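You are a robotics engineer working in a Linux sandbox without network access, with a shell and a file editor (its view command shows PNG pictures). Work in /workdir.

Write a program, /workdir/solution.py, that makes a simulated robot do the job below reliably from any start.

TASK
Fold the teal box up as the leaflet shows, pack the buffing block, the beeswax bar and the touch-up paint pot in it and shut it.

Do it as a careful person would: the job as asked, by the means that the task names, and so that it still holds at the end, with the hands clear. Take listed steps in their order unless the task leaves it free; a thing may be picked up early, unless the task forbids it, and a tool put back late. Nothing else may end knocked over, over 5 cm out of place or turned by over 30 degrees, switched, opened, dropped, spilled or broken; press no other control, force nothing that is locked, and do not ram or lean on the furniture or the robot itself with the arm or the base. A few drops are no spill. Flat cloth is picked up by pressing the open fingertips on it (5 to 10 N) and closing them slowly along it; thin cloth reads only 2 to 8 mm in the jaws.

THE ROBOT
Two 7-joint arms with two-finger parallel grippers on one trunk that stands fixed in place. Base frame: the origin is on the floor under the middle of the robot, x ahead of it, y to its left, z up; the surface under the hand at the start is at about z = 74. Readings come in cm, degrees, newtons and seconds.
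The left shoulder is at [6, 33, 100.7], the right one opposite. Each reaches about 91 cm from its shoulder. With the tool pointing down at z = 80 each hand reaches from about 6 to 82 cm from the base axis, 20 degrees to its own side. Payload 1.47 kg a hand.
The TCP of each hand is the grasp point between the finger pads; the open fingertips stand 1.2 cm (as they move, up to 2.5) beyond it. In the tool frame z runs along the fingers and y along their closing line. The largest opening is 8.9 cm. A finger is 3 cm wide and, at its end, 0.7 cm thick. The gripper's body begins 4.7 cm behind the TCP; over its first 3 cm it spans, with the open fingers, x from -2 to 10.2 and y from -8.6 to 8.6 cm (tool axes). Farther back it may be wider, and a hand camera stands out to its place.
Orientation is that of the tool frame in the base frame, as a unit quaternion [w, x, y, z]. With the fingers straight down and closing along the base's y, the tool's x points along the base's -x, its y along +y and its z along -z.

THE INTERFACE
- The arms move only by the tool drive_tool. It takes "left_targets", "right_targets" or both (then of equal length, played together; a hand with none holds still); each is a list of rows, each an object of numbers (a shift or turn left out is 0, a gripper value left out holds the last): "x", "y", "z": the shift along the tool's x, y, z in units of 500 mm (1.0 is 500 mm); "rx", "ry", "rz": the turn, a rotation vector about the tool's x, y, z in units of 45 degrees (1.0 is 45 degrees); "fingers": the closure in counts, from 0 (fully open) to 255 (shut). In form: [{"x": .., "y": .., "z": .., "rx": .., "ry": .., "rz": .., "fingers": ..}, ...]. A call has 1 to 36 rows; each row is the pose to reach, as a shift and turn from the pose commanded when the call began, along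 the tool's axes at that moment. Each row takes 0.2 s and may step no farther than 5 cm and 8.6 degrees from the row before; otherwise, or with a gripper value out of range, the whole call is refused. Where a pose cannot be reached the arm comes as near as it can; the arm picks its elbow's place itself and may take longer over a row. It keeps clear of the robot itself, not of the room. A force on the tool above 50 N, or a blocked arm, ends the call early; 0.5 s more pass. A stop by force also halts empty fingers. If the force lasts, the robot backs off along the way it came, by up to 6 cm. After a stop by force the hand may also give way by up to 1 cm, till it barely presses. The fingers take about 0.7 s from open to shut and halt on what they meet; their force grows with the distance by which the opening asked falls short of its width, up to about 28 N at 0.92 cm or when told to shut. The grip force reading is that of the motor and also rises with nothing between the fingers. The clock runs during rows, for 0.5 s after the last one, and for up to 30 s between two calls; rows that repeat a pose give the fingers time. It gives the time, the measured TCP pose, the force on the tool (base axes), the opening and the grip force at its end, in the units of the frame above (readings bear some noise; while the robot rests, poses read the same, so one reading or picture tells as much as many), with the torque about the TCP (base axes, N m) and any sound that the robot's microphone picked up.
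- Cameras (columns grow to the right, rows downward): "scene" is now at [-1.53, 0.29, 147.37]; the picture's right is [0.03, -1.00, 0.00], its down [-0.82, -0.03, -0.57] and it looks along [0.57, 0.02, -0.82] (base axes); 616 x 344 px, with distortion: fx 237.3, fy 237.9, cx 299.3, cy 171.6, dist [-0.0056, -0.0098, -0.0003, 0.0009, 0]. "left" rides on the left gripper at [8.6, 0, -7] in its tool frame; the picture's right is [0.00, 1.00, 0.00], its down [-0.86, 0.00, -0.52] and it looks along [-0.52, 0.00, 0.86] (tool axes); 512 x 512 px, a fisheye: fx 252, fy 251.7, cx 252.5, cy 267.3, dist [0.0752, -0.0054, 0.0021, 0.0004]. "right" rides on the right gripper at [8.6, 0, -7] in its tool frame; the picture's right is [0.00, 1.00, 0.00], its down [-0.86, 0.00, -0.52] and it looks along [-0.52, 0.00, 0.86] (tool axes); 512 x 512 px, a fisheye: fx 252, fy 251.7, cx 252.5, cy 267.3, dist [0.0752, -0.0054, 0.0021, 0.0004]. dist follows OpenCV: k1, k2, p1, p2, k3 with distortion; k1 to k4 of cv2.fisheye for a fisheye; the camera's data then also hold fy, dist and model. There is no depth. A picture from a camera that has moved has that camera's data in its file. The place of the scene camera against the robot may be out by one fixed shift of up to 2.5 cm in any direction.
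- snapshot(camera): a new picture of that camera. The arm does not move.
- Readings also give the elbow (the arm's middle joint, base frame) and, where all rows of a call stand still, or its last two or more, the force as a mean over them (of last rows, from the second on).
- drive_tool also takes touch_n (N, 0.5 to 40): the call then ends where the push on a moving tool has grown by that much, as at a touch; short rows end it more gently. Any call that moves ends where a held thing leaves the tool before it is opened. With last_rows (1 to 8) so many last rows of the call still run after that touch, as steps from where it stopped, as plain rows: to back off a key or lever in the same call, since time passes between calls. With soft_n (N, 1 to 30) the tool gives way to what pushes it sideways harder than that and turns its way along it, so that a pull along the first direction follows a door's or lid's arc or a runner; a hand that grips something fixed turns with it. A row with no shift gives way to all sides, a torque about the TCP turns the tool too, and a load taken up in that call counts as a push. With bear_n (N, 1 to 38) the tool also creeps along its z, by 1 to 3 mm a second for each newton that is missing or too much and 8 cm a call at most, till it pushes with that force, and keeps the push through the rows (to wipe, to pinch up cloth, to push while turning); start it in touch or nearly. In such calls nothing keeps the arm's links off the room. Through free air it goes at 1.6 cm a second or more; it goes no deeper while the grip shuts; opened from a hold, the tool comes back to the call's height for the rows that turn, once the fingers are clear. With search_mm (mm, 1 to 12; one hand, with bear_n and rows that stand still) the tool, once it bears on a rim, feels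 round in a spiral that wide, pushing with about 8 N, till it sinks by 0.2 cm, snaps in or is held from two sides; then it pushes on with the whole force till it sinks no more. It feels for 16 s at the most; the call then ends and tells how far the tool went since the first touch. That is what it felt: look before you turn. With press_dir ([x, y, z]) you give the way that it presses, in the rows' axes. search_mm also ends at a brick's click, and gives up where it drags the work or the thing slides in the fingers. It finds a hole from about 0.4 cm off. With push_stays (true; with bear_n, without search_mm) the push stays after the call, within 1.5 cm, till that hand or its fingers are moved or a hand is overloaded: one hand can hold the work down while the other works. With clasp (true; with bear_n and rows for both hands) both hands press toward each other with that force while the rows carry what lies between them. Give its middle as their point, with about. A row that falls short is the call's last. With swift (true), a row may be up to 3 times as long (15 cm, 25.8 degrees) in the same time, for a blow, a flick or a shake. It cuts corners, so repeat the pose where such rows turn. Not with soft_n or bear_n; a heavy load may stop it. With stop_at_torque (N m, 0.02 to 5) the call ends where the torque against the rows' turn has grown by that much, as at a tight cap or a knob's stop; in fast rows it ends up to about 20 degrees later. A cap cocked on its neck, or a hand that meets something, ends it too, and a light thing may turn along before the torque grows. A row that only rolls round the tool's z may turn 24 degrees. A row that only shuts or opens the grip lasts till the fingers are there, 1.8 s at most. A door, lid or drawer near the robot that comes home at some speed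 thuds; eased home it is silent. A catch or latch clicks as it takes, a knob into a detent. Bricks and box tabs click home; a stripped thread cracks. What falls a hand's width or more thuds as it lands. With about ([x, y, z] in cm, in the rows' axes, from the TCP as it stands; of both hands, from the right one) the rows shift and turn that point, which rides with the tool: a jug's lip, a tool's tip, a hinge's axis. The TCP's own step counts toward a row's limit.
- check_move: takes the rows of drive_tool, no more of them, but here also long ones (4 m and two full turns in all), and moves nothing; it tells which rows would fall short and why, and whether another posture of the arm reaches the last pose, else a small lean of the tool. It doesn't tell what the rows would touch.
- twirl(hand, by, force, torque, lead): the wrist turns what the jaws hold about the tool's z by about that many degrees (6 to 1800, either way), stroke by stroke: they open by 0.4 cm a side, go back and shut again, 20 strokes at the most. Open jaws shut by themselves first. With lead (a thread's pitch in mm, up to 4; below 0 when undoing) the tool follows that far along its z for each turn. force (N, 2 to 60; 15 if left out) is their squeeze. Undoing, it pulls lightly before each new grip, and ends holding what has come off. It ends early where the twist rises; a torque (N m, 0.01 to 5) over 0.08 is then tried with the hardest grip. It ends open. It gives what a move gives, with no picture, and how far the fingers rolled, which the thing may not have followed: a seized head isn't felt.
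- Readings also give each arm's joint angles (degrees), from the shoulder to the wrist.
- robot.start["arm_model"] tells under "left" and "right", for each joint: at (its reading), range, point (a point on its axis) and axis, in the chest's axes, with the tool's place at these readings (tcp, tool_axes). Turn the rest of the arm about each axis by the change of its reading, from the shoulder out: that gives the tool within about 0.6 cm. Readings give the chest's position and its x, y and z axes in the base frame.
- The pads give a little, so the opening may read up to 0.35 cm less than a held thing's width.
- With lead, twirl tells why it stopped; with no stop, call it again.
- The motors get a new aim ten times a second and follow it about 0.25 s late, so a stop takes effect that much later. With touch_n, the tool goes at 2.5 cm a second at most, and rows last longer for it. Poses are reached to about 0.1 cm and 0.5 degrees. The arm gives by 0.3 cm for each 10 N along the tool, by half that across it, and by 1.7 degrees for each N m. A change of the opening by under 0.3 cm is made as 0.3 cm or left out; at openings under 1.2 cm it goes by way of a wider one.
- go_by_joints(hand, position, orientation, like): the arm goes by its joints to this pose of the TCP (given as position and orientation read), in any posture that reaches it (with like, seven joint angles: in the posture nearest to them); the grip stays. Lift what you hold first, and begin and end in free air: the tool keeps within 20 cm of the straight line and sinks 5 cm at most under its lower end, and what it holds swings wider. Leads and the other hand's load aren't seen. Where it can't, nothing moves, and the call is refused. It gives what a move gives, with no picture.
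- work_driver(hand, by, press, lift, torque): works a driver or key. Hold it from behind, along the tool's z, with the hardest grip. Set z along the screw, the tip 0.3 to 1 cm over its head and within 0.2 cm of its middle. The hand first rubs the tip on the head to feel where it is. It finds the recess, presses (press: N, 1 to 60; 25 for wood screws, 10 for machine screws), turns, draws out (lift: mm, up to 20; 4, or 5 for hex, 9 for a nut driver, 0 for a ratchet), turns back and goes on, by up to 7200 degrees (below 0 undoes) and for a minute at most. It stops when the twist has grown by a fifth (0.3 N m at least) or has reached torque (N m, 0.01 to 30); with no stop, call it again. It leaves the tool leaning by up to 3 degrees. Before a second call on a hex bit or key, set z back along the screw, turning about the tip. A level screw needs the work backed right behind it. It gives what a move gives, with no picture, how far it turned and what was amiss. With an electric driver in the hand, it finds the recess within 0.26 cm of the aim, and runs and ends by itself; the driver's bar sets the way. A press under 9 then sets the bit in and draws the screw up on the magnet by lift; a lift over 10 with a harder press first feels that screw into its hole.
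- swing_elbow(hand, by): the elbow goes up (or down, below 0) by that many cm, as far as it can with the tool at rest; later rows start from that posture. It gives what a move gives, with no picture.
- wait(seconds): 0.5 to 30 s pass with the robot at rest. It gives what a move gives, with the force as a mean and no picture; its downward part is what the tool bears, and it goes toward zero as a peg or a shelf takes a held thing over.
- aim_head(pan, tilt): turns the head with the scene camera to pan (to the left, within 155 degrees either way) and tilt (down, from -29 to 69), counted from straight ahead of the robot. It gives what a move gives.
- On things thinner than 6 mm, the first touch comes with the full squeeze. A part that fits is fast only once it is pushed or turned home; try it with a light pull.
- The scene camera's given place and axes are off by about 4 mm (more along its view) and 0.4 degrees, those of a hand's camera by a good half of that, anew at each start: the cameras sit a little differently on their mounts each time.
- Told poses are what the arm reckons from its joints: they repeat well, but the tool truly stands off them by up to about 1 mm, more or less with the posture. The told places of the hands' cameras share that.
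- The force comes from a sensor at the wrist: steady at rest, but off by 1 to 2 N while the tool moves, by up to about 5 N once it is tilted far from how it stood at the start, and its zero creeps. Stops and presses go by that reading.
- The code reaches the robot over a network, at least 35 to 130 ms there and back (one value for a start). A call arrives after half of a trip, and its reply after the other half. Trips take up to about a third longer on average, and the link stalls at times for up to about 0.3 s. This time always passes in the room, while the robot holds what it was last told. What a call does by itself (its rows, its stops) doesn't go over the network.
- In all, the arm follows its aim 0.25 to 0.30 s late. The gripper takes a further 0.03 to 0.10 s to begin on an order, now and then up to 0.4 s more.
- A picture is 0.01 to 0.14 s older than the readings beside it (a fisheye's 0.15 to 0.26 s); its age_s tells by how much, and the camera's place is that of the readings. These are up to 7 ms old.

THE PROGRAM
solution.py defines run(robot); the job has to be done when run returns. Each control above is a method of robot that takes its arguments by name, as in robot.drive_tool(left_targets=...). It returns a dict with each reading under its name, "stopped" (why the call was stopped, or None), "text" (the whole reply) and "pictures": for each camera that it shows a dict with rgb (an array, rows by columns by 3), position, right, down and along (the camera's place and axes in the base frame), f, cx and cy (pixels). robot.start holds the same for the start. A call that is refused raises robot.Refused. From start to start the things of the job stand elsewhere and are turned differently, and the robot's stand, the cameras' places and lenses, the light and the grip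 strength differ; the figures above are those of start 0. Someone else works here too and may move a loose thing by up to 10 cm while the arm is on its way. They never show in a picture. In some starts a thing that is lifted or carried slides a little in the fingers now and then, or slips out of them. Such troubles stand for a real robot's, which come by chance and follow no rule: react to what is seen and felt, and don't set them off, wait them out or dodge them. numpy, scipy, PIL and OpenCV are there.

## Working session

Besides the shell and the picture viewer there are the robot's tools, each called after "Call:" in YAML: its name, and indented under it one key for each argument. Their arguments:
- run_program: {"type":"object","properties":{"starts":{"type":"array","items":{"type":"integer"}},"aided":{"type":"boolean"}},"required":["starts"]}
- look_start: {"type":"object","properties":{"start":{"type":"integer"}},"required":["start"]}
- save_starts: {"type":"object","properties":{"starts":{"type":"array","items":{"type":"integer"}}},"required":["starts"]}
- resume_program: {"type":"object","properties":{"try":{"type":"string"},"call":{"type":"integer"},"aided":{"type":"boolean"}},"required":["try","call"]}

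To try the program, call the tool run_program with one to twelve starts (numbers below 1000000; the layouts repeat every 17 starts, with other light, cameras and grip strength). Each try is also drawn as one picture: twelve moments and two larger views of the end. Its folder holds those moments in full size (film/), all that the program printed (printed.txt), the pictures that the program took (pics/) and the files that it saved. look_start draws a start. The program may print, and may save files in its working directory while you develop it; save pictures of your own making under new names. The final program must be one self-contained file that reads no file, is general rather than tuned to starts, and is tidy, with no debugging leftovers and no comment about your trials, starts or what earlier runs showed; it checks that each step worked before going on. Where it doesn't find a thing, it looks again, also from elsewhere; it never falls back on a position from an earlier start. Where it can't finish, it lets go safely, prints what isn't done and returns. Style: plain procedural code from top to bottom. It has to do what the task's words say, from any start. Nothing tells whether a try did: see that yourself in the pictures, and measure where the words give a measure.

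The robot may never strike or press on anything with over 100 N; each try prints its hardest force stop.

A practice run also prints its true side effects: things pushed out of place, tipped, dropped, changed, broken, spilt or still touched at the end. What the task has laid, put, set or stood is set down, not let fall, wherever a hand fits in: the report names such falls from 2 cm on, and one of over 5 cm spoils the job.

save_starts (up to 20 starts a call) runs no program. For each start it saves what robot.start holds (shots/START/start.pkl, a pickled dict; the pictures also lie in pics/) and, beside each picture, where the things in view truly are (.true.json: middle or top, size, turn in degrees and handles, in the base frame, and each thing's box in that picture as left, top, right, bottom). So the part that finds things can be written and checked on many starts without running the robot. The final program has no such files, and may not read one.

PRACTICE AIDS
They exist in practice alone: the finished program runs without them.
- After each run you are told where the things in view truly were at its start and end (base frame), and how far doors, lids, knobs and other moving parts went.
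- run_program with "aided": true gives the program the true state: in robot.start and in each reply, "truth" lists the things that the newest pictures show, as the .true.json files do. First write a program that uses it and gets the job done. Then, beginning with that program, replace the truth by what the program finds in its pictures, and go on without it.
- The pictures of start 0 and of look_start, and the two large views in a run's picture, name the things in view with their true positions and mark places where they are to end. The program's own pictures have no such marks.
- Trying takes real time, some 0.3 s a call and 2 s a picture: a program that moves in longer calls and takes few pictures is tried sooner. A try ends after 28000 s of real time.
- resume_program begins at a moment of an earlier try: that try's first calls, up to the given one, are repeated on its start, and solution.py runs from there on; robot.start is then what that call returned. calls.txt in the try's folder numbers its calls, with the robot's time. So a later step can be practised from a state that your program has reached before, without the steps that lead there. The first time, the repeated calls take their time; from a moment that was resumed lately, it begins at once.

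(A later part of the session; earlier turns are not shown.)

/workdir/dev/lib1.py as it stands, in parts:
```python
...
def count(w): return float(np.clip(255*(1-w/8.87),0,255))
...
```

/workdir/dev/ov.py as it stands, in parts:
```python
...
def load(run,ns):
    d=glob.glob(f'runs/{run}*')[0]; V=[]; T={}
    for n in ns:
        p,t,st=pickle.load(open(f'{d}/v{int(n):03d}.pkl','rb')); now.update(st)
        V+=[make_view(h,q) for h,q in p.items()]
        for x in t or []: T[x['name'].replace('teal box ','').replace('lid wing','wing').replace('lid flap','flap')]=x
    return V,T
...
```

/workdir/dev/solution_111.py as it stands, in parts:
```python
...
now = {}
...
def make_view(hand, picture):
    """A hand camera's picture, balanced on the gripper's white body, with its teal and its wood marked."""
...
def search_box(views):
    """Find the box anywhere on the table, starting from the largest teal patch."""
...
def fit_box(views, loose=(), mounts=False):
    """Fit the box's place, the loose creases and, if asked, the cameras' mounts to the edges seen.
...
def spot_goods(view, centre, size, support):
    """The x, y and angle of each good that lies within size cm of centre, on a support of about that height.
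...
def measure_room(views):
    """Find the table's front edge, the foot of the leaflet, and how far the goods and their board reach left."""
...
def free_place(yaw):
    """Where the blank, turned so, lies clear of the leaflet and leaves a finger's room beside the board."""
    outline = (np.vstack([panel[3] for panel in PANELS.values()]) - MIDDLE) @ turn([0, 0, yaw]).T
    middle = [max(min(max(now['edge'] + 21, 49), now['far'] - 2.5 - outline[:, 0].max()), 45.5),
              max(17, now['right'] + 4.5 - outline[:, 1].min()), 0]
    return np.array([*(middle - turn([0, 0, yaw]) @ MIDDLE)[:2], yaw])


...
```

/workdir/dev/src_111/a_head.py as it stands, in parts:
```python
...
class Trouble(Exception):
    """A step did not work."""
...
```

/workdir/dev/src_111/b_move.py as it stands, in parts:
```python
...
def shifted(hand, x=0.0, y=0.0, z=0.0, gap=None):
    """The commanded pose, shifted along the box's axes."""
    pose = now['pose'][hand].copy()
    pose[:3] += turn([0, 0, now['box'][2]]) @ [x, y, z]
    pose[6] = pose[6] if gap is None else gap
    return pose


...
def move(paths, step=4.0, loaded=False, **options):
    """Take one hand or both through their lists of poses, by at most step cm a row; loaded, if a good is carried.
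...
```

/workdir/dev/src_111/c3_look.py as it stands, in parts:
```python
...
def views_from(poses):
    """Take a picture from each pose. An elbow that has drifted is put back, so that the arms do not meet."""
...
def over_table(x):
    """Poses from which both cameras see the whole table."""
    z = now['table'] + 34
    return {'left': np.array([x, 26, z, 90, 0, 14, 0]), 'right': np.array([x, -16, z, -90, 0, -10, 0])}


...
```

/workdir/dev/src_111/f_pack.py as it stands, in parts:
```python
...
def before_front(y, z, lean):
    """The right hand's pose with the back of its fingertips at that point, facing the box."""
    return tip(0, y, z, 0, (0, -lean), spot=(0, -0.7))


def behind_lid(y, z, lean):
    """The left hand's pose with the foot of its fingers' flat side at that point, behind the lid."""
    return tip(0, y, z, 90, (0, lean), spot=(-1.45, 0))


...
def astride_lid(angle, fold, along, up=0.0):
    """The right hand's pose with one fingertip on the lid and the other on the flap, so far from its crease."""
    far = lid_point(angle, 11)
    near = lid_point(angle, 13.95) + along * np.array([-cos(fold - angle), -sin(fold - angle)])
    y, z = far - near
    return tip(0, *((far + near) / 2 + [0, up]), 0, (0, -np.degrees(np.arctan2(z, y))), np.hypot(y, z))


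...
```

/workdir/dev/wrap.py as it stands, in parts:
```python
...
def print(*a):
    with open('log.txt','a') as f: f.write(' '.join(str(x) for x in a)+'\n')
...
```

View /tmp/verify.png

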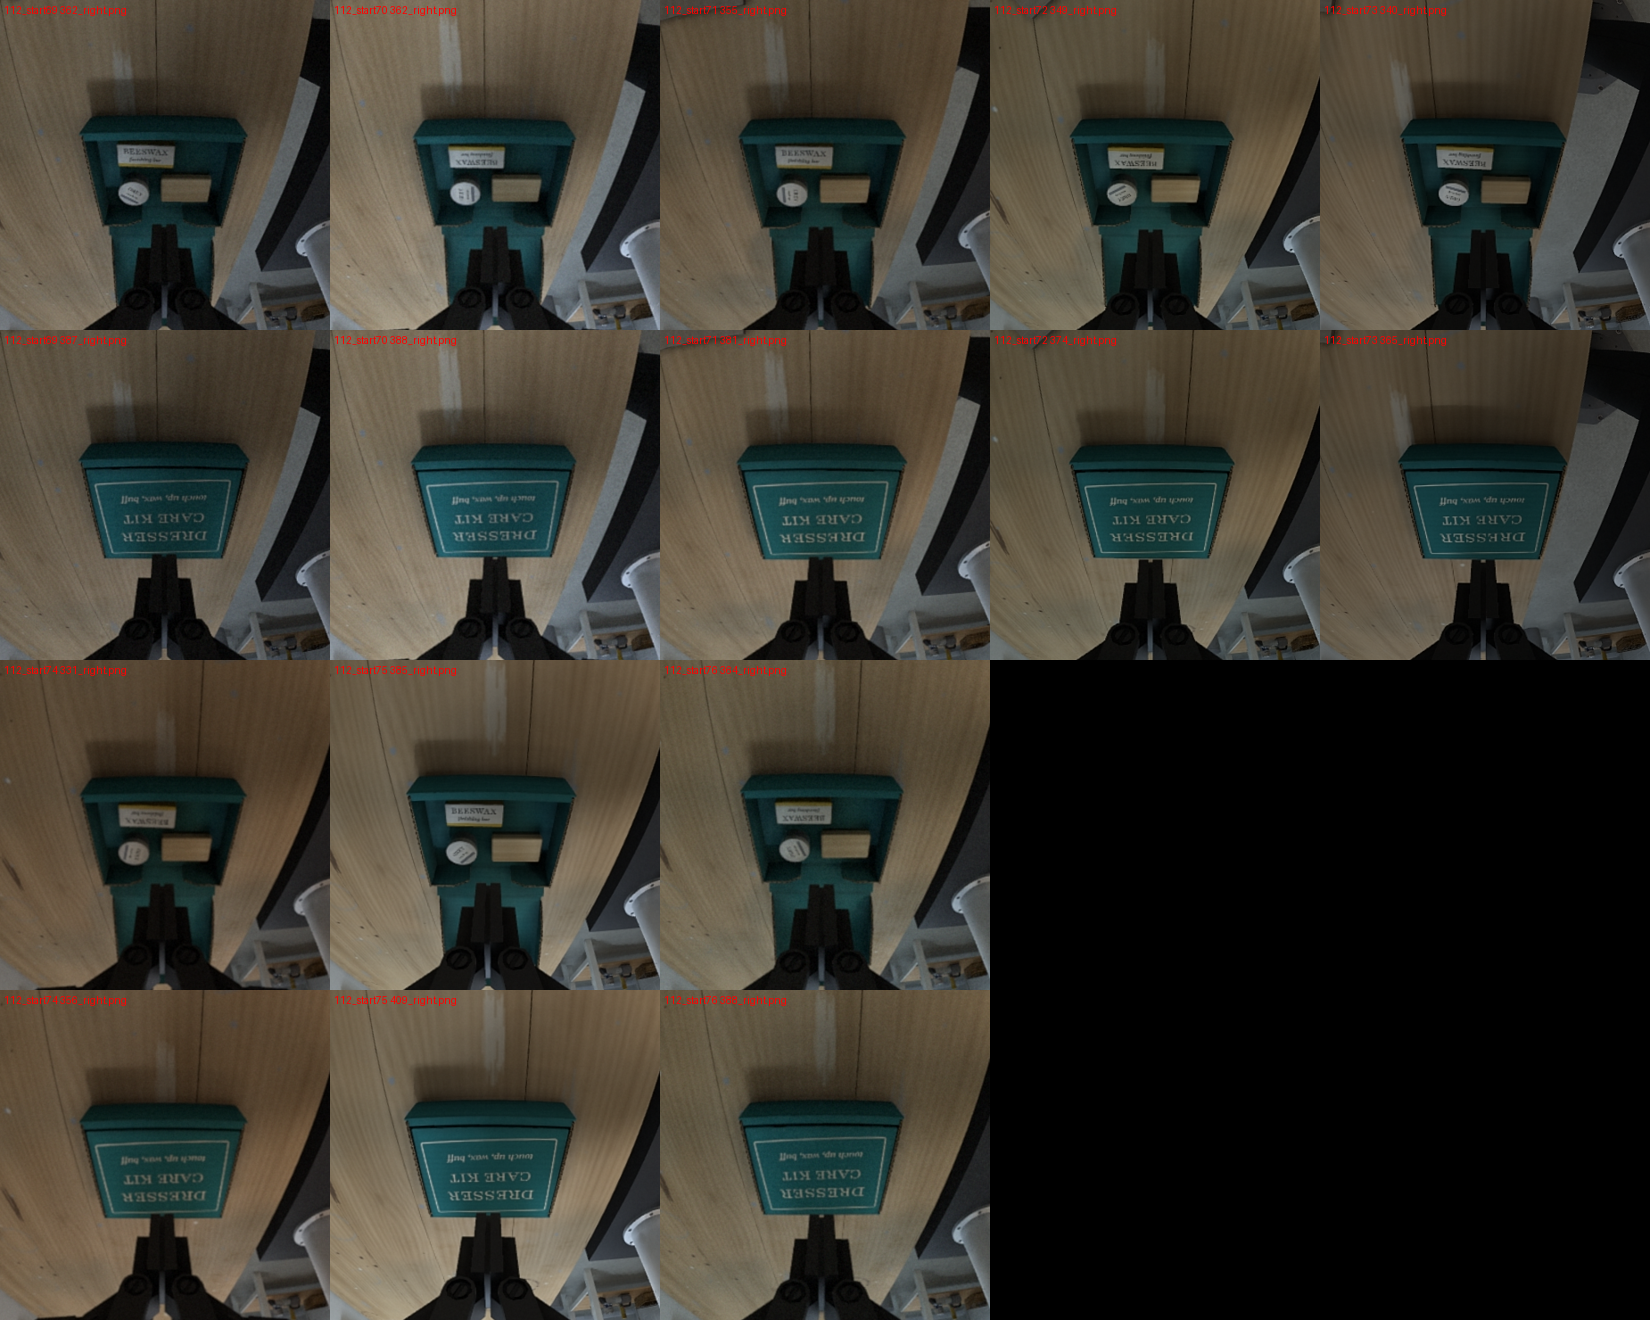

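View /tmp/events.png

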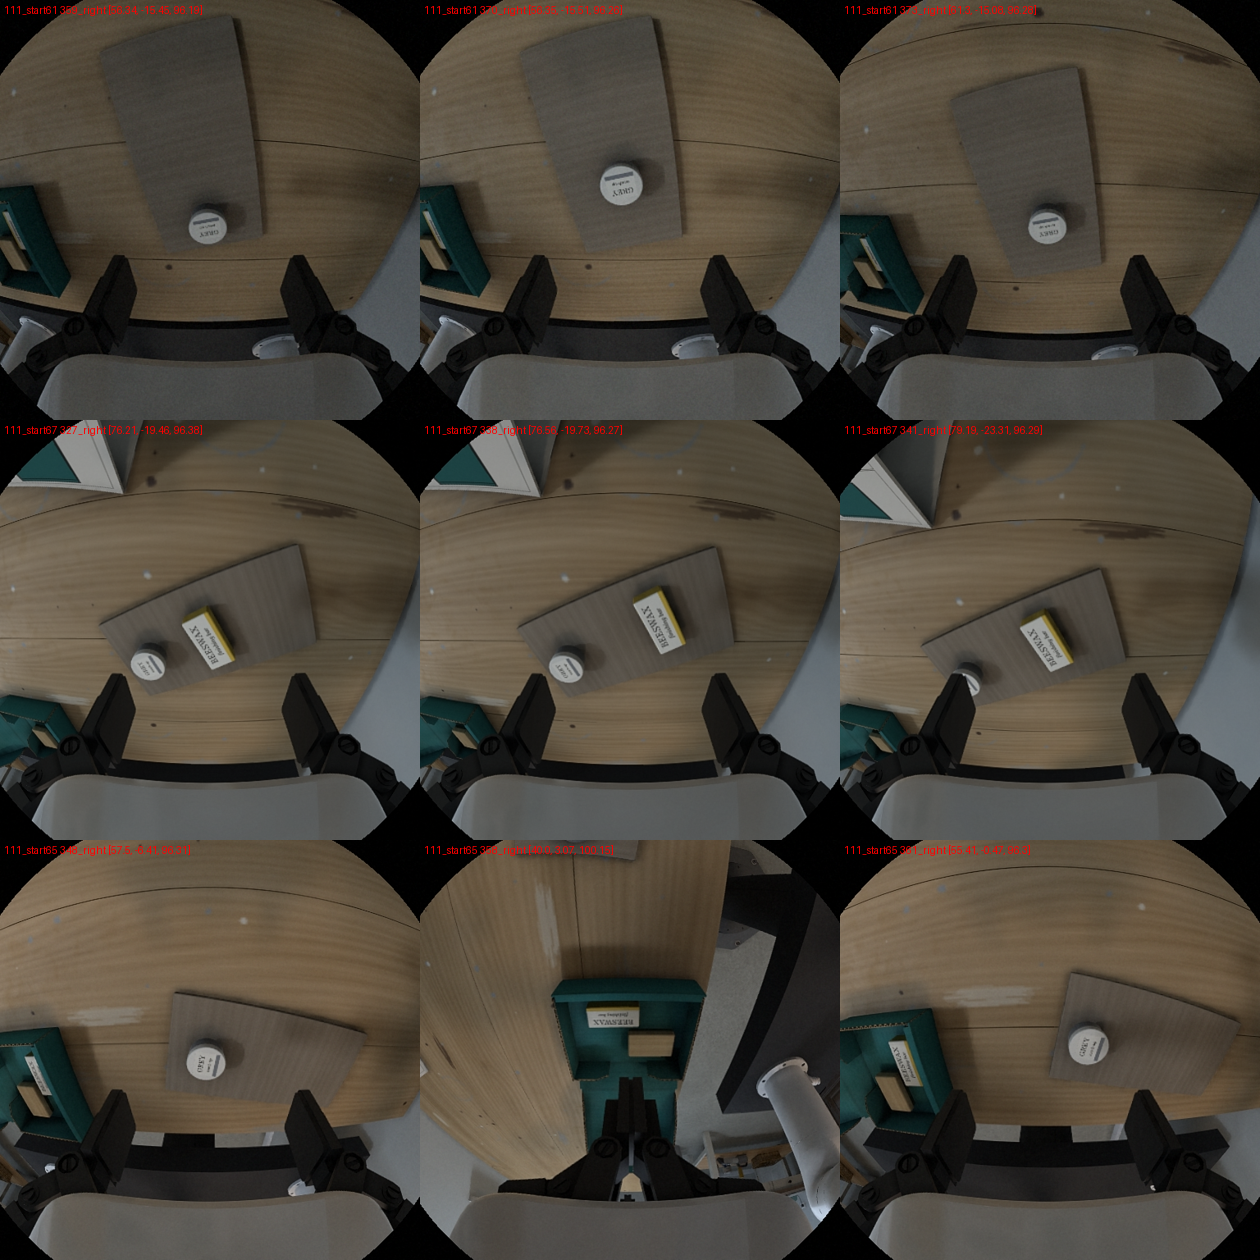

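```bash
cd /workdir && cat dev/mk2.py; cat /tmp/stages.txt 2>/dev/null; cat dev/x_drop.py | head -40; tail -32 runs/112_start74/calls.txt | cut -c1-100; grep -n "now\['far'\]\|50.0, 15.0" src/*
```

```text
#!/usr/bin/env python3
# usage: mk2.py [run@call] stage... ('+stage' = verbose; file.py = extra code)
import sys,glob,base64,os
os.chdir('/workdir'); a=sys.argv[1:]; state,call='',0
if '@' in a[0]:
    r,c=a.pop(0).split('@'); call=int(c); d=glob.glob(f'runs/{r}' if '_' in r else f'runs/{r}*')[0]
    import pickle
    raw=open(f'{d}/state{c}.pkl','rb').read() if os.path.exists(f'{d}/state{c}.pkl') else pickle.dumps(pickle.load(open(f'{d}/v{call:03d}.pkl','rb'))[2])
    state=base64.b64encode(raw).decode(); print(d,call)
ex=''.join(open(f).read() for f in a if f.endswith('.py')); a=[x for x in a if not x.endswith('.py')]
ALL=['survey()','lay_blank_straight()',"crease('left side',158,30,90)","crease('right side',158,30,90)","fold_ears('left')","fold_ears('right')",'raise_front()','lock_front()',"move_box([35,free_place(WORK_YAW)[1],WORK_YAW]);crease('left wing',185,10,103)","crease('right wing',185,10,103)","move_box([max(40,now['edge']+11),free_place(WORK_YAW)[1],0])","crease('flap',115,0.5,55)",'raise_back()','pack_goods()','shut_box()']
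import re
a=[y for x in a for m in [re.fullmatch(r'(\+?)(\d*):(\d*)',x)] for y in ([m[1]+s for s in ALL[int(m[2] or 0):int(m[3] or 99)]] if m else [x])]
src='\n'.join(open(f).read().rstrip('\n')+'\n\n' for f in sorted(glob.glob('src/*.py')))
open('solution.py','w').write(src+ex+f'\nSTATE={state!r}\nCALL={call}\nSTAGES={a!r}\n'+open('dev/wrap.py').read())
compile(open('solution.py').read(),'s','exec')
STAGES=["slip_at('touch-up paint pot',-5.8);pack_goods()", "tuck=tuck_flap\ndef tuck_flap():\n    globals()['tuck_flap']=tuck\n    move({'right': [before_front(-11, 4, 48), before_front(-13, 12, 20), astride_lid(23, 45, 3.6, 3)]}, step=2)\n    move({'left': [shifted('left', y=-4)]}, step=0.5)\n    raise Trouble('TEST')\nshut_box()"]

def drop(name, x, y, heading=0):
    find_good(name)
    pick_up(name, 0)
    move({'right': [shifted('right', z=7 - felt_tip('right')[2]), tip(x, BEFORE_BOX, 7, heading), tip(x, y, 7, heading)]}, step=2.5)
    move({'right': [shifted('right', gap=8.8)] * 5})
    now['goods'][name] = now['pose']['right'][[0, 1, 3]]
    raise_hands(14)
    view_over(*now['goods'][name][:2], 14)
    t = D['truth'][name]
    print('   dropped', name, y, 'at', fmt(to_box(t['centre'])), 'yaw', t['yaw'], 'tilt', t['tilt'], 'call', D['n'])
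    return t['tilt']


def drops(name, x, ys):
    for y in ys:
        if drop(name, x, y) > 20:
            return


def slip_at(name, y, heading=0, x=None):
    """make the next plain carry of that good lose it at box y"""
    real = globals()['carry']; done = []
    def carry(n, gx, gy):
        if n != name or gy < -10 or done: return real(n, gx, gy)
        done.append(1)
        move({'right': [shifted('right', z=7 - felt_tip('right')[2]), tip(0, BEFORE_BOX, 7, heading), tip(0, y - 1, 7, heading)]}, step=2.5)
        move({'right': [np.array([*tip(0, y - 1 + k, 7, heading)[:6], 8.8]) for k in (1, 2, 3)]}, step=2.5)
        now['goods'][name] = now['pose']['right'][[0, 1, 3]]
        raise Trouble('TEST DROP')
    globals()['carry'] = carry
283 632.7 s drive_tool
284 634.1 s drive_tool
285 635.2 s drive_tool
286 638.4 s drive_tool
287 639.5 s wait
288 639.6 s snapshot
289 639.8 s snapshot
290 645.2 s drive_tool
291 647.9 s drive_tool
292 653.5 s drive_tool
293 658.4 s drive_tool
294 661.5 s drive_tool
295 663.7 s drive_tool
296 667.3 s drive_tool
297 668.6 s drive_tool
298 669.8 s drive_tool
299 671.0 s drive_tool
300 672.5 s drive_tool
301 673.6 s drive_tool
302 674.5 s drive_tool
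303 675.9 s drive_tool
304 677.1 s drive_tool
305 678.2 s drive_tool
306 679.6 s drive_tool
307 680.8 s drive_tool
308 683.1 s drive_tool
309 684.8 s drive_tool
310 688.0 s drive_tool
311 689.1 s wait
312 689.2 s snapshot
313 689.4 s snapshot
314 690.7 s drive_tool
src/d_place.py:22:    now['far'] = x[np.isin(labels, sheets)].min() if sheets else now['edge'] + 52
src/d_place.py:29:    middle = [max(min(max(now['edge'] + 21, 49), now['far'] - 2.5 - outline[:, 0].max()), 45.5),
src/g_run.py:4:    now.update(robot=robot, reply=robot.start, table=74.0, box=np.array([50.0, 15.0, -90.0]), clicks=0,
```

```bash
cd /workdir && ls runs/111_start60/pics | head -12; cat runs/111_start60/pics/$(ls runs/111_start60/pics | grep json | sed -n 4p); echo; sed -n 1,35p src/d_place.py; ls dev
```

```text
000_left.json
000_left.png
000_right.json
000_right.png
000_scene.json
000_scene.png
008_left.json
008_left.png
009_right.json
009_right.png
014_left.json
014_left.png
{"position": [45.97, 36.02, 112.77], "right": [1.0, -0.0012, -0.0026], "down": [0.0009, -0.7052, 0.709], "along": [-0.0027, -0.709, -0.7052], "f": 252.0, "cx": 252.5, "cy": 267.3, "fy": 251.7, "dist": [0.0752, -0.0054, 0.0021, 0.0004], "model": "fisheye", "age_s": 0.19}
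# ---------------------------------------------------------------- laying the blank straight

WORK_YAW = -82


def measure_room(views):
    """Find the table's front edge, the foot of the leaflet, and how far the goods and their board reach left."""
    table, paper = False, False
    for view in views:
        bright = view['rgb'].mean(axis=2)
        white = ~view['wood'] & ~view['teal'] & (bright > 0.85 * np.median(bright[view['wood']]))
        blank = silhouette(view, folded_panels(now['box'], now['folds'])).astype(np.uint8)
        white &= cv2.dilate(blank, np.ones((11, 11), np.uint8)) == 0
        white[420:] = False
        seen, x, y = table_map(view, view['wood'] | view['teal'])
        table, paper = table | (seen > 0.5), paper | (table_map(view, white)[0] > 0.5)
    now['edge'] = x[np.argmax(table[:, (y[0] > -25) & (y[0] < 55)].mean(axis=1) > 0.7), 0]
    paper = (paper & (x > now['edge'] + 40) & (y > -30)).astype(np.uint8)
    paper = cv2.morphologyEx(paper, cv2.MORPH_CLOSE, np.ones((5, 5), np.uint8))
    count, labels, stats, _ = cv2.connectedComponentsWithStats(paper)
    sheets = [k for k in range(1, count) if stats[k, cv2.CC_STAT_AREA] > 300]
    now['far'] = x[np.isin(labels, sheets)].min() if sheets else now['edge'] + 52
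    now['right'] = max(now['goods'][name][1] for name in GOODS) + 8


def free_place(yaw):
    """Where the blank, turned so, lies clear of the leaflet and leaves a finger's room beside the board."""
    outline = (np.vstack([panel[3] for panel in PANELS.values()]) - MIDDLE) @ turn([0, 0, yaw]).T
    middle = [max(min(max(now['edge'] + 21, 49), now['far'] - 2.5 - outline[:, 0].max()), 45.5),
              max(17, now['right'] + 4.5 - outline[:, 1].min()), 0]
    return np.array([*(middle - turn([0, 0, yaw]) @ MIDDLE)[:2], yaw])


def feel_table():
    """Touch the blank's base to make sure of the table's height."""
brief.py
cam.py
drop102
e.py
e_pinch.py
e_shut.py
final.py
kin.py
last.sh
lib0.py
lib1.py
mk.sh
mk2.py
mont.py
ov.py
solution_111.py
src_072
src_084
src_097
src_111
st.py
st2.py
st3.py
sub.py
t_box.py
t_close.py
t_goods.py
t_kin.py
t_look.py
t_room.py
t_share.py
t_tip.py
top.py
verify.py
wrap.py
x_abort.py
x_drop.py
x_pairs.py
x_pinch.py
x_rows.py
x_side.py
```

```bash
cd /workdir && cat > dev/t_far.py <<'EOF'
import sys, glob, json, importlib.util, numpy as np
from PIL import Image
spec=importlib.util.spec_from_file_location('S','/workdir/dev/solution_111.py'); S=importlib.util.module_from_spec(spec); spec.loader.exec_module(S)
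for r in sorted(glob.glob('runs/11[12]_start*')):
    S.now.clear(); S.now.update(table=74.0, box=np.zeros(3), goods={}, tipped={}, folds={n:0 for n in S.PANELS}, mounts={h:np.zeros(6) for h in S.HANDS})
    views=[]
    for h in S.HANDS:
        f=sorted(glob.glob(f'{r}/pics/*_{h}.png'))[1]
        p={k:(np.array(v) if isinstance(v,list) else v) for k,v in json.load(open(f[:-3]+'json')).items()}
        p['rgb']=np.array(Image.open(f).convert('RGB')); views.append(S.make_view(h,p))
    S.search_box(views); sh=S.fit_box(views,mounts=True)
    S.now['goods']=S.spot_goods(views[1],(50,-17),28,S.BOARD)
    if len(S.now['goods'])<3: print(r,'goods',list(S.now['goods'])); S.now['goods']={n:np.array([50,-15,0]) for n in S.GOODS}
    S.measure_room(views)
    a=S.free_place(-82); far=S.now['far']; S.now['far']=np.inf
    print(r, round(sh,2), 'edge',S.now['edge'],'far',far,'far-edge',far-S.now['edge'], a.round(1), S.free_place(-82).round(1))
EOF
python3 dev/t_far.py
```

```text
runs/111_start60 1.0 edge 18.5 far 69.0 far-edge 50.5 [ 39.3  17.4 -82. ] [ 42.8  17.4 -82. ]
runs/111_start61 1.0 edge 19.0 far 77.0 far-edge 58.0 [ 42.8  16.1 -82. ] [ 42.8  16.1 -82. ]
runs/111_start62 1.0 edge 19.0 far 79.0 far-edge 60.0 [ 42.8  16.1 -82. ] [ 42.8  16.1 -82. ]
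runs/111_start63 1.0 edge 18.5 far 72.0 far-edge 53.5 [ 39.3  16.1 -82. ] [ 42.8  16.1 -82. ]
runs/111_start64 0.99 edge 19.0 far 74.0 far-edge 55.0 [ 40.9  16.9 -82. ] [ 42.8  16.9 -82. ]
runs/111_start65 0.99 edge 29.5 far 85.5 far-edge 56.0 [ 44.3  20.9 -82. ] [ 44.3  20.9 -82. ]
runs/111_start66 1.0 edge 19.0 far 71.5 far-edge 52.5 [ 39.3  16.1 -82. ] [ 42.8  16.1 -82. ]
runs/111_start67 1.0 edge 29.0 far 80.5 far-edge 51.5 [ 43.8  16.1 -82. ] [ 43.8  16.1 -82. ]
runs/111_start68 1.0 edge 24.5 far 76.0 far-edge 51.5 [ 42.8  16.1 -82. ] [ 42.8  16.1 -82. ]
runs/112_start69 1.0 edge 24.5 far 74.0 far-edge 49.5 [ 40.9  16.1 -82. ] [ 42.8  16.1 -82. ]
runs/112_start70 1.0 edge 24.0 far 81.5 far-edge 57.5 [ 42.8  16.1 -82. ] [ 42.8  16.1 -82. ]
runs/112_start71 0.99 edge 24.5 far 86.0 far-edge 61.5 [ 42.8  19.8 -82. ] [ 42.8  19.8 -82. ]
runs/112_start72 1.0 edge 19.5 far 73.0 far-edge 53.5 [ 39.9  18.  -82. ] [ 42.8  18.  -82. ]
runs/112_start73 1.0 edge 29.0 far 90.5 far-edge 61.5 [ 43.8  16.1 -82. ] [ 43.8  16.1 -82. ]
runs/112_start74 1.0 edge 18.5 far 79.0 far-edge 60.5 [ 42.8  16.1 -82. ] [ 42.8  16.1 -82. ]
runs/112_start75 1.0 edge 19.0 far 75.5 far-edge 56.5 [ 42.4  16.1 -82. ] [ 42.8  16.1 -82. ]
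runs/112_start76 1.0 edge 19.0 far 76.0 far-edge 57.0 [ 42.8  16.1 -82. ] [ 42.8  16.1 -82. ]
```

```bash
cd /workdir && python3 - <<'EOF'
def sub(f,a,b):
    s=open(f).read(); assert s.count(a)==1,(f,a); open(f,'w').write(s.replace(a,b))
sub('src/d_place.py',"x[np.isin(labels, sheets)].min() if sheets else now['edge'] + 52","x[np.isin(labels, sheets)].min(initial=np.inf)")
sub('src/g_run.py',"box=np.array([50.0, 15.0, -90.0])","box=np.zeros(3)")
sub('src/g_run.py',"    measure_room(views)\n","    measure_room(views)\n    if now['far'] == np.inf:\n        measure_room(views + views_from(over_table(54)))\n")
EOF
cat > dev/x_shut.py <<'EOF'

def spoil_first_tuck(push):
    real = globals()['tuck_flap']
    def tuck_flap():
        globals()['tuck_flap'] = real
        move({'right': [before_front(-11, 4, 48), before_front(-13, 12, 20), astride_lid(23, 45, 3.6, 3)]}, step=2)
        if push:
            move({'left': [behind_lid(y, z, 6) for y, z in ((6, 12), (12, 12), (12, 2), (7.4 - push, 2))]}, step=1)
            move({'left': [shifted('left', y=3)]}, step=1)
        raise Trouble('TEST')
    globals()['tuck_flap'] = tuck_flap
EOF
python3 dev/mk2.py 101_start59@256 dev/x_shut.py "pack_goods()" "spoil_first_tuck(4);shut_box()"; cat dev/last.sh
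```

```text
runs/101_start59 256
#!/bin/bash
cd /workdir; for d in $(ls -d runs/*/ | sort -V | tail -${1:-1}); do echo "#### $d"; cat ${d}log.txt ${d}printed.txt 2>/dev/null | cut -c1-${2:-200}; done
```

Call:
resume_program:
  try: "runs/101_start59"
  call: 256
  aided: true

```text
start 59: the program ran to its end; ended at 1014 s after 209 calls; force stops 0; side effects: none; picture: runs/113_start59/film.png
truly, at the start (base frame, cm): teal box middle [49.1, 13.9, 74.1], turned 24.0 degrees; buffing block middle [29.2, -27.9, 75.9], turned -76.0 degrees; teal box inside top [49.1, 14.1, 74.3], turned 24.0 degrees; beeswax bar middle [36.7, -25.3, 75.9], turned -65.0 degrees; touch-up paint pot middle [44.3, -22.6, 76.1], turned -71.0 degrees; teal box left side middle [39.0, 9.5, 74.1], turned to 0.0 degrees (shut 90.0, open 0.0); teal box back wall middle [45.2, 22.9, 74.1], turned to -0.0 degrees (shut 90.0, open 0.0); teal box left back ear middle [35.1, 18.4, 74.1], turned to 0.0 degrees (shut 90.0, open 0.0); teal box front wall middle [53.1, 4.9, 74.1], turned to -0.0 degrees (shut 90.0, open 0.0); teal box left front ear middle [43.0, 0.3, 74.1], turned to -0.0 degrees (shut 90.0, open 0.0); teal box wall top middle [54.2, 2.4, 74.1], turned to -0.0 degrees (shut 90.0, open 0.0); teal box right side middle [59.3, 18.4, 74.1], turned to 0.0 degrees (shut 90.0, open 0.0); teal box inner wall middle [55.3, 0.0, 74.1], turned to 0.0 degrees (shut 90.0, open 0.0); small goods board middle [36.7, -25.3, 74.4], turned -71.0 degrees; teal box right back ear middle [55.3, 27.3, 74.1], turned to 0.0 degrees (shut 90.0, open 0.0); teal box lid middle [41.5, 31.5, 74.1], turned to 0.0 degrees (shut 90.0, open 0.0)
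truly, at the end (base frame, cm): teal box middle [39.6, 9.4, 74.1], turned 0.0 degrees; buffing block middle [36.0, 12.2, 75.3], turned 1.0 degrees; teal box inside top [39.6, 9.6, 74.3], turned 0.0 degrees; beeswax bar middle [42.7, 5.4, 75.3], turned -1.0 degrees; touch-up paint pot middle [44.6, 9.1, 75.5], turned -79.0 degrees; teal box lid flap middle [39.6, 20.0, 92.4], turned to 64.4 degrees (shut 90.0, open 0.0); teal box lid middle [39.6, 20.9, 84.6], turned to 36.0 degrees (shut 90.0, open 0.0); teal box right lid wing middle [47.4, 19.2, 85.1], turned to 102.6 degrees (shut 90.0, open 0.0); teal box left lid wing middle [31.5, 19.1, 85.1], turned to 93.8 degrees (shut 90.0, open 0.0); teal box wall top middle [39.7, 2.3, 79.0], turned to 86.5 degrees (shut 90.0, open 0.0); teal box inner wall middle [39.7, 2.7, 76.6], turned to 92.6 degrees (shut 90.0, open 0.0); teal box front wall middle [39.7, 2.0, 76.6], turned to 89.4 degrees (shut 90.0, open 0.0); teal box right side middle [48.3, 9.5, 76.6], turned to 90.0 degrees (shut 90.0, open 0.0); teal box left side middle [31.0, 9.4, 76.6], turned to 90.2 degrees (shut 90.0, open 0.0); teal box right back ear middle [45.5, 16.5, 76.5], turned to 91.3 degrees (shut 90.0, open 0.0); teal box left back ear middle [33.6, 16.4, 76.5], turned to 91.0 degrees (shut 90.0, open 0.0)
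truly, parts that move: teal box left side turns from 90 (shut) to 0 (open) degrees: 0 at the start, 0 to 90.8 on the way, 90.2 at the end; teal box back wall turns from 90 (shut) to 0 (open) degrees: -0 at the start, -0 to 91.5 on the way, 47.4 at the end; teal box left back ear turns from 90 (shut) to 0 (open) degrees: 0 at the start, 0 to 115.2 on the way, 91 at the end; teal box front wall turns from 90 (shut) to 0 (open) degrees: -0 at the start, -0 to 90.6 on the way, 89.4 at the end; teal box left front ear turns from 90 (shut) to 0 (open) degrees: -0 at the start, -0 to -0 on the way, -0 at the end; teal box wall top turns from 90 (shut) to 0 (open) degrees: -0 at the start, -0 to 87 on the way, 86.5 at the end; teal box right side turns from 90 (shut) to 0 (open) degrees: 0 at the start, 0 to 90.6 on the way, 90 at the end; teal box inner wall turns from 90 (shut) to 0 (open) degrees: 0 at the start, 0 to 93.8 on the way, 92.6 at the end
```

```bash
cd /workdir && cat runs/113_start59/printed.txt | cut -c1-200 | tail -40; grep -v "^ *$" runs/113_start59/log.txt | cut -c1-220 | tail -130 | head -80
```

```text
259 find ock (29.4,-27.8,105.0) true (29.2,-27.9,75.9,-76.0,0.0)
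   ! 263 stopped in row 16 (right hand): the held thing left the tool;  (-0,1,0) (0,0,0)
packing the buffing block: it slipped out of the fingers
269 look 0.90 BW~41/38 LID~-10/-6 LS=91 RS=91 LB=91 RB=91 FW=89 WT=86 IW=94 BW=38 LID=-6 LW=94 RW=103 FL=62
   packed  true ock(-1.8,-15.9,1.0)
272 find ock (38.4,0.5,18.5) true (38.0,0.4,75.0,19.0,0.0)
284 look 0.89 BW~41/38 LID~-10/-6
   packed ock+(-3.6,2.3) true ock(-3.6,2.2,1.3)
287 find bar (36.9,-25.3,114.5) true (36.7,-25.3,75.9,-65.0,0.0)
300 look 0.90 BW~42/38 LID~-11/-6
   packed bar+(2.1,-2.7) ock+(-3.6,2.3) true ock(-3.6,2.2,1.3) bar(2.2,-2.8,1.3)
303 find pot (44.3,-22.5,0.0) true (44.3,-22.6,76.1,-71.0,0.0)
315 look 0.90 BW~41/38 LID~-10/-6
   packed bar+(2.1,-3.0) pot+(3.8,2.6) ock+(-3.6,2.4) true ock(-3.6,2.3,1.3) bar(2.2,-3.1,1.3) pot(3.9,2.6,1.5)
== 315 pack_go (40,16,0)
shutting the lid: TEST
328 look 0.88 BW~43/72 LID~34/30 FL~59/62 BW=72 LID=30
338 look 0.93  BW=46
362 look 0.91 BW~46/45 LID~34/36 FL~64/62 LID=36 off=(0.0,-0.2,0.1),-0.6,t0
372 look 0.76  BW=43 off=(0.0,-0.2,0.1),-0.4,t0
396 look 0.92 BW~49/48 LID~34/35 FL~64/63 BW=48
406 look 0.76  BW=46 off=(0.1,-0.2,0.1),-0.5,t0
431 look 0.90 BW~49/48 LID~35/36 FL~63/63 BW=48
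441 look 0.76  off=(0.0,-0.3,0.1),-0.5,t0
465 look 0.89 BW~47/47 LID~36/36 FL~64/64 FL=64
FAILED 465 Trouble('the lid does not stay shut') ['shut_box']
[[-6.1, -27.1, 4.5, 137.3, 14.6, 70.8, 82.9], [54.0, 4.3, -6.3, 108.9, 9.9, 58.2, 133.4]]
```

View /workdir/runs/113_start59/film.png

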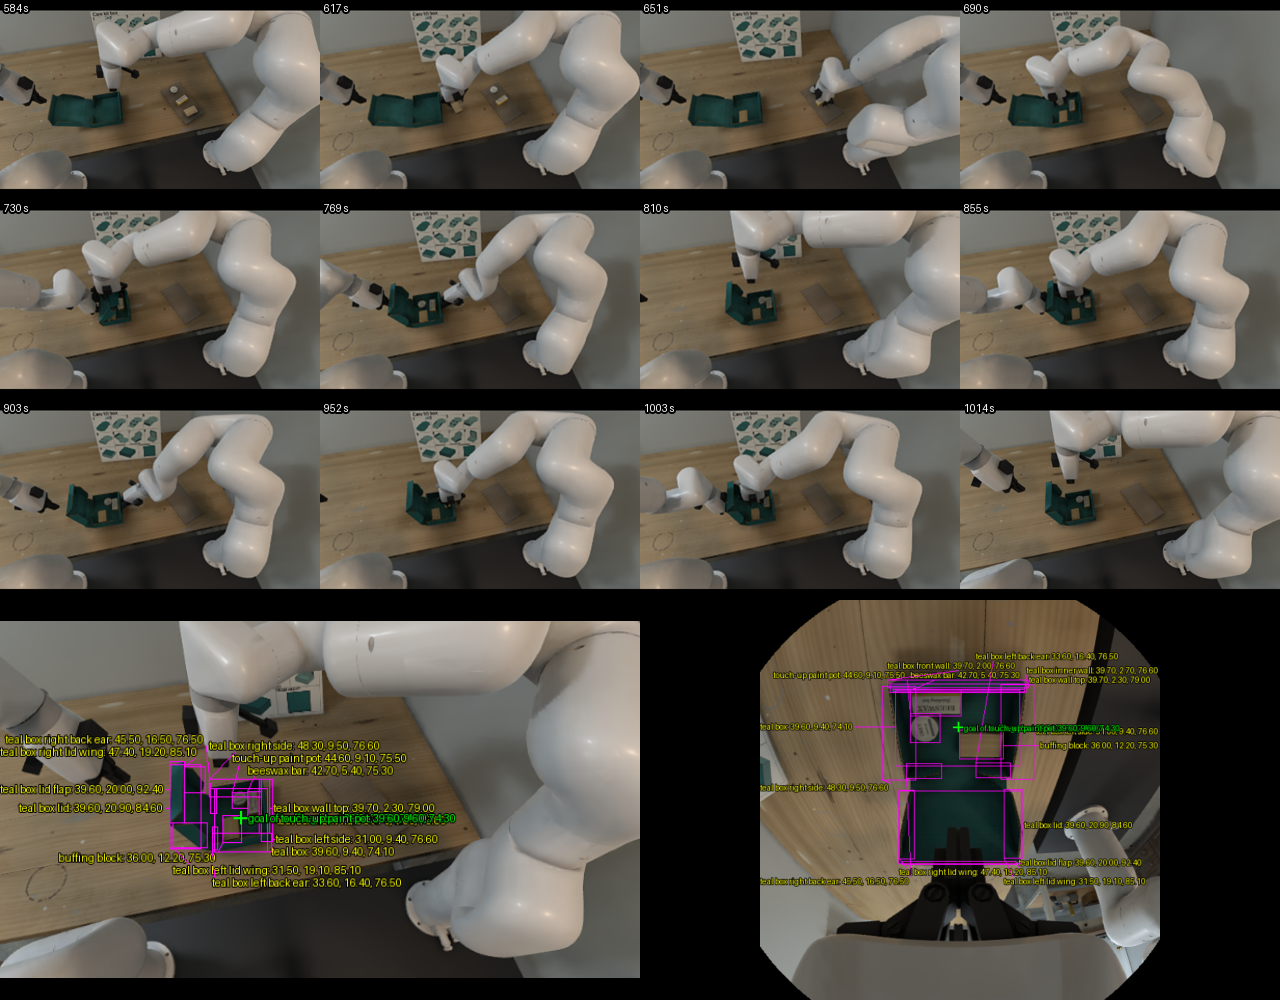

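```bash
cd /workdir && cat dev/wrap.py | cut -c1-220; ls runs/113_start59; head -3 runs/113_start59/calls.txt; tail -2 runs/113_start59/calls.txt
```

```text
# ================= dev wrapper
import pickle, base64, time, traceback
from PIL import Image
np.set_printoptions(precision=2,suppress=True,linewidth=200)
D={'truth':{},'last':{}}
def print(*a):
    with open('log.txt','a') as f: f.write(' '.join(str(x) for x in a)+'\n')
SH={'left side':'LS','right side':'RS','left front ear':'LF','right front ear':'RF','left back ear':'LB','right back ear':'RB','front wall':'FW','wall top':'WT','inner wall':'IW','back wall':'BW','lid':'LID','left wing':
def note(r):
    for t in r.get('truth') or []:
        D['truth'][t['name'].replace('teal box ','').replace('lid wing','wing').replace('lid flap','flap')]=t
def extra(r):
    return ' | '.join(l for l in r['text'].split('\n') if 'as much as was asked' not in l and not l.startswith(('time','left_','right_','chest','head','left joints','right joints','stops so far')))
def fmt(v,n=1): return '('+','.join(f'{x:.{n}f}' for x in v)+')'
def _ext(q,e):
    a=(turn([0,0,q[0]])@turn([0,q[1],0])@turn([0,0,q[2]]))[1,1]; return e[1]-9*abs(a)-4.5*np.sqrt(1-a*a)
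class Proxy:
    def __init__(s,r): s.r=r; s.start=r.start; s.Refused=r.Refused
    def __getattr__(s,k):
        def call(**kw):
            r=getattr(s.r,k)(**kw); D['n']+=1; note(r)
            if 'right_elbow' in r and D['n']>1 and _ext(r['right_joint angles'],r['right_elbow'])<D.get('elbow',0): D.update(elbow=_ext(r['right_joint angles'],r['right_elbow']),ewho=f"{D['n']}"+fmt(r['right_position'],0
            if k in('drive_tool','go_by_joints') and extra(r) and (D.get('verbose') or not('left the tool' in extra(r) and 'pinch_front' in str(traceback.extract_stack()))): print('   !',D['n'],extra(r).replace('the comm
            if k=='snapshot': pickle.dump(({c:dict(p) for c,p in r['pictures'].items()},r.get('truth'),{a:b for a,b in now.items() if a not in('robot','reply')}),open(f'v{D["n"]:03d}.pkl','wb'))
            return r
        return call
def show(tag,*hs):
    T=D['truth']; L=D['last']; s=f'{D["n"]:3d} {tag:10s}'
    for k,v in SH.items():
        if k in T and abs(T[k]['now']-L.get(k,0))>1.9: s+=f' {v}={T[k]["now"]:.0f}'; L[k]=T[k]['now']
    b=T.get('teal box')
    if b:
        d=to_box(b['centre']); e=wrap(b['yaw']-now['box'][2])
        if max(abs(d[0]),abs(d[1]),abs(e)/6,abs(d[2]-.15),b['tilt']/10)>.16: s+=f' off={fmt(d)},{e:.1f},t{b["tilt"]}'
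    for h in hs: s+=f' {h[0]}:{fmt(felt_tip(h))}F{fmt(felt_force(h),0)}'+(f'o={opening(h)}' if opening(h)>0.05 else '')
    print(s)
def trace(name,before=None,after=None):
    f=globals()[name]
    def g(*a,**k):
        if before: before(*a,**k)
        r=f(*a,**k)
        if after: after(r,*a,**k)
        return r
    globals()[name]=g
def _fit(r,*a,**k): D['share']=r
trace('fit_box',after=_fit)
def _look(r,unknown=(),loose=(),*a,**k):
    T=D['truth']; show(f'look {D["share"]:.2f} '+' '.join(f'{SH[n]}~{now["folds"][n]:.0f}'+(f'/{T[n]["now"]:.0f}' if n in T else '') for n in [*unknown,*loose]))
trace('look',after=_look)
trace('find_flat_blank',after=lambda r,*a,**k: show(f'found {D["share"]:.2f} {fmt(now["box"])}'))
def _move(r,paths,*a,**k):
    n=traceback.extract_stack()[-3].name
    if D.get('verbose') and n not in('raise_hands','views_from','hold_down'): show(n[:10],*(HANDS if D.get('both') else paths))
trace('hold_down',after=lambda r,h,*a,**k: D.get('verbose') and show('hold',h))
trace('move',after=_move)
def _packed(r):
    T=D['truth']; print('   packed',' '.join(n[-3:]+'+-'[not ok]+fmt(footprint(n)[0]) for n,ok in r.items()),'true',' '.join(n[-3:]+fmt(to_box(T[n]['centre']))+(f"t{T[n]['tilt']}" if T[n]['tilt'] else '') for n in GOODS 
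trace('goods_in_box',after=_packed)
def _found(r,n):
    T=D['truth']; print(f'{D["n"]:3d} find {n[-3:]}',fmt(now['goods'][n]),'true',fmt([*T[n]['centre'],T[n]['yaw'],T[n]['tilt']]) if n in T else '')
trace('find_good',after=_found)
trace('sight_tipped',after=lambda r,n,*a: print(f'{D["n"]:3d} tipped?',n[-3:],fmt(a,0),None if r is None else (fmt(r),now['tipped'][n])))
trace('choose_grip',after=lambda r,*a: r[4] or print('    grip',fmt(r[0]),round(r[1]),r[2]))
trace('calibrate',after=lambda r: show(f'calib {D["share"]:.2f} '+' '.join(fmt(m,2) for m in now['mounts'].values())))
trace('measure_room',after=lambda r,v: print('    room',now['edge'],now['far'],round(now['right'],1),{n[-3:]:fmt(p) for n,p in now['goods'].items()}))
trace('take_posture',before=lambda h,p,t: D.update(q=now['reply'][h+'_joint angles']),after=lambda r,h,p,t: D.get('post') and h=='right' and print(f'    posture {D["q"][2]:.0f}>{t:.0f}',fmt(now['reply'][h+'_joint angles'
def run(robot):
    D['n']=CALL; note(robot.start); robot=Proxy(robot); get_ready(robot)
    if STATE: now.update(pickle.loads(base64.b64decode(STATE)))
    try:
        for stage in STAGES:
            D['verbose']=stage[0]=='+'; stage=stage.lstrip('+'); t0=time.process_time()
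            exec(stage,globals())
            e=D.pop("elbow",0); print(f'== {D["n"]} {stage[:7]} {fmt(now["box"],0)}'+(f' elbow={e:.0f}@{D["ewho"]}' if e<-45.2 else ''))
            pickle.dump({k:v for k,v in now.items() if k not in('robot','reply')},open(f'state{D["n"]}.pkl','wb'))
    except Exception as e:
        print('FAILED',D['n'],repr(e),[f.name for f in traceback.extract_tb(e.__traceback__)][2:] if isinstance(e,Trouble) else traceback.format_exc()[-700:]); print([now['reply'][h+'_joint angles'] for h in HANDS])
calls.txt
film
film.png
log.txt
pics
printed.txt
solution.py
state315.pkl
v259.pkl
v268.pkl
v269.pkl
v272.pkl
v283.pkl
v284.pkl
v287.pkl
v299.pkl
v300.pkl
v303.pkl
v314.pkl
v315.pkl
v327.pkl
v328.pkl
v337.pkl
v338.pkl
v361.pkl
v362.pkl
v371.pkl
v372.pkl
v395.pkl
v396.pkl
v405.pkl
v406.pkl
v430.pkl
v431.pkl
v440.pkl
v441.pkl
v464.pkl
v465.pkl
1 5.5 s go_by_joints
2 11.4 s go_by_joints
3 12.6 s drive_tool
464 1014.3 s snapshot
465 1014.3 s snapshot
```

```bash
cd /workdir && python3 dev/mk2.py 113_start59@338 "D['both']=1" "+swing_lid_over()" "+tuck_flap()" "look(loose=['back wall','lid','flap'])"
```

```text
runs/113_start59 338
```

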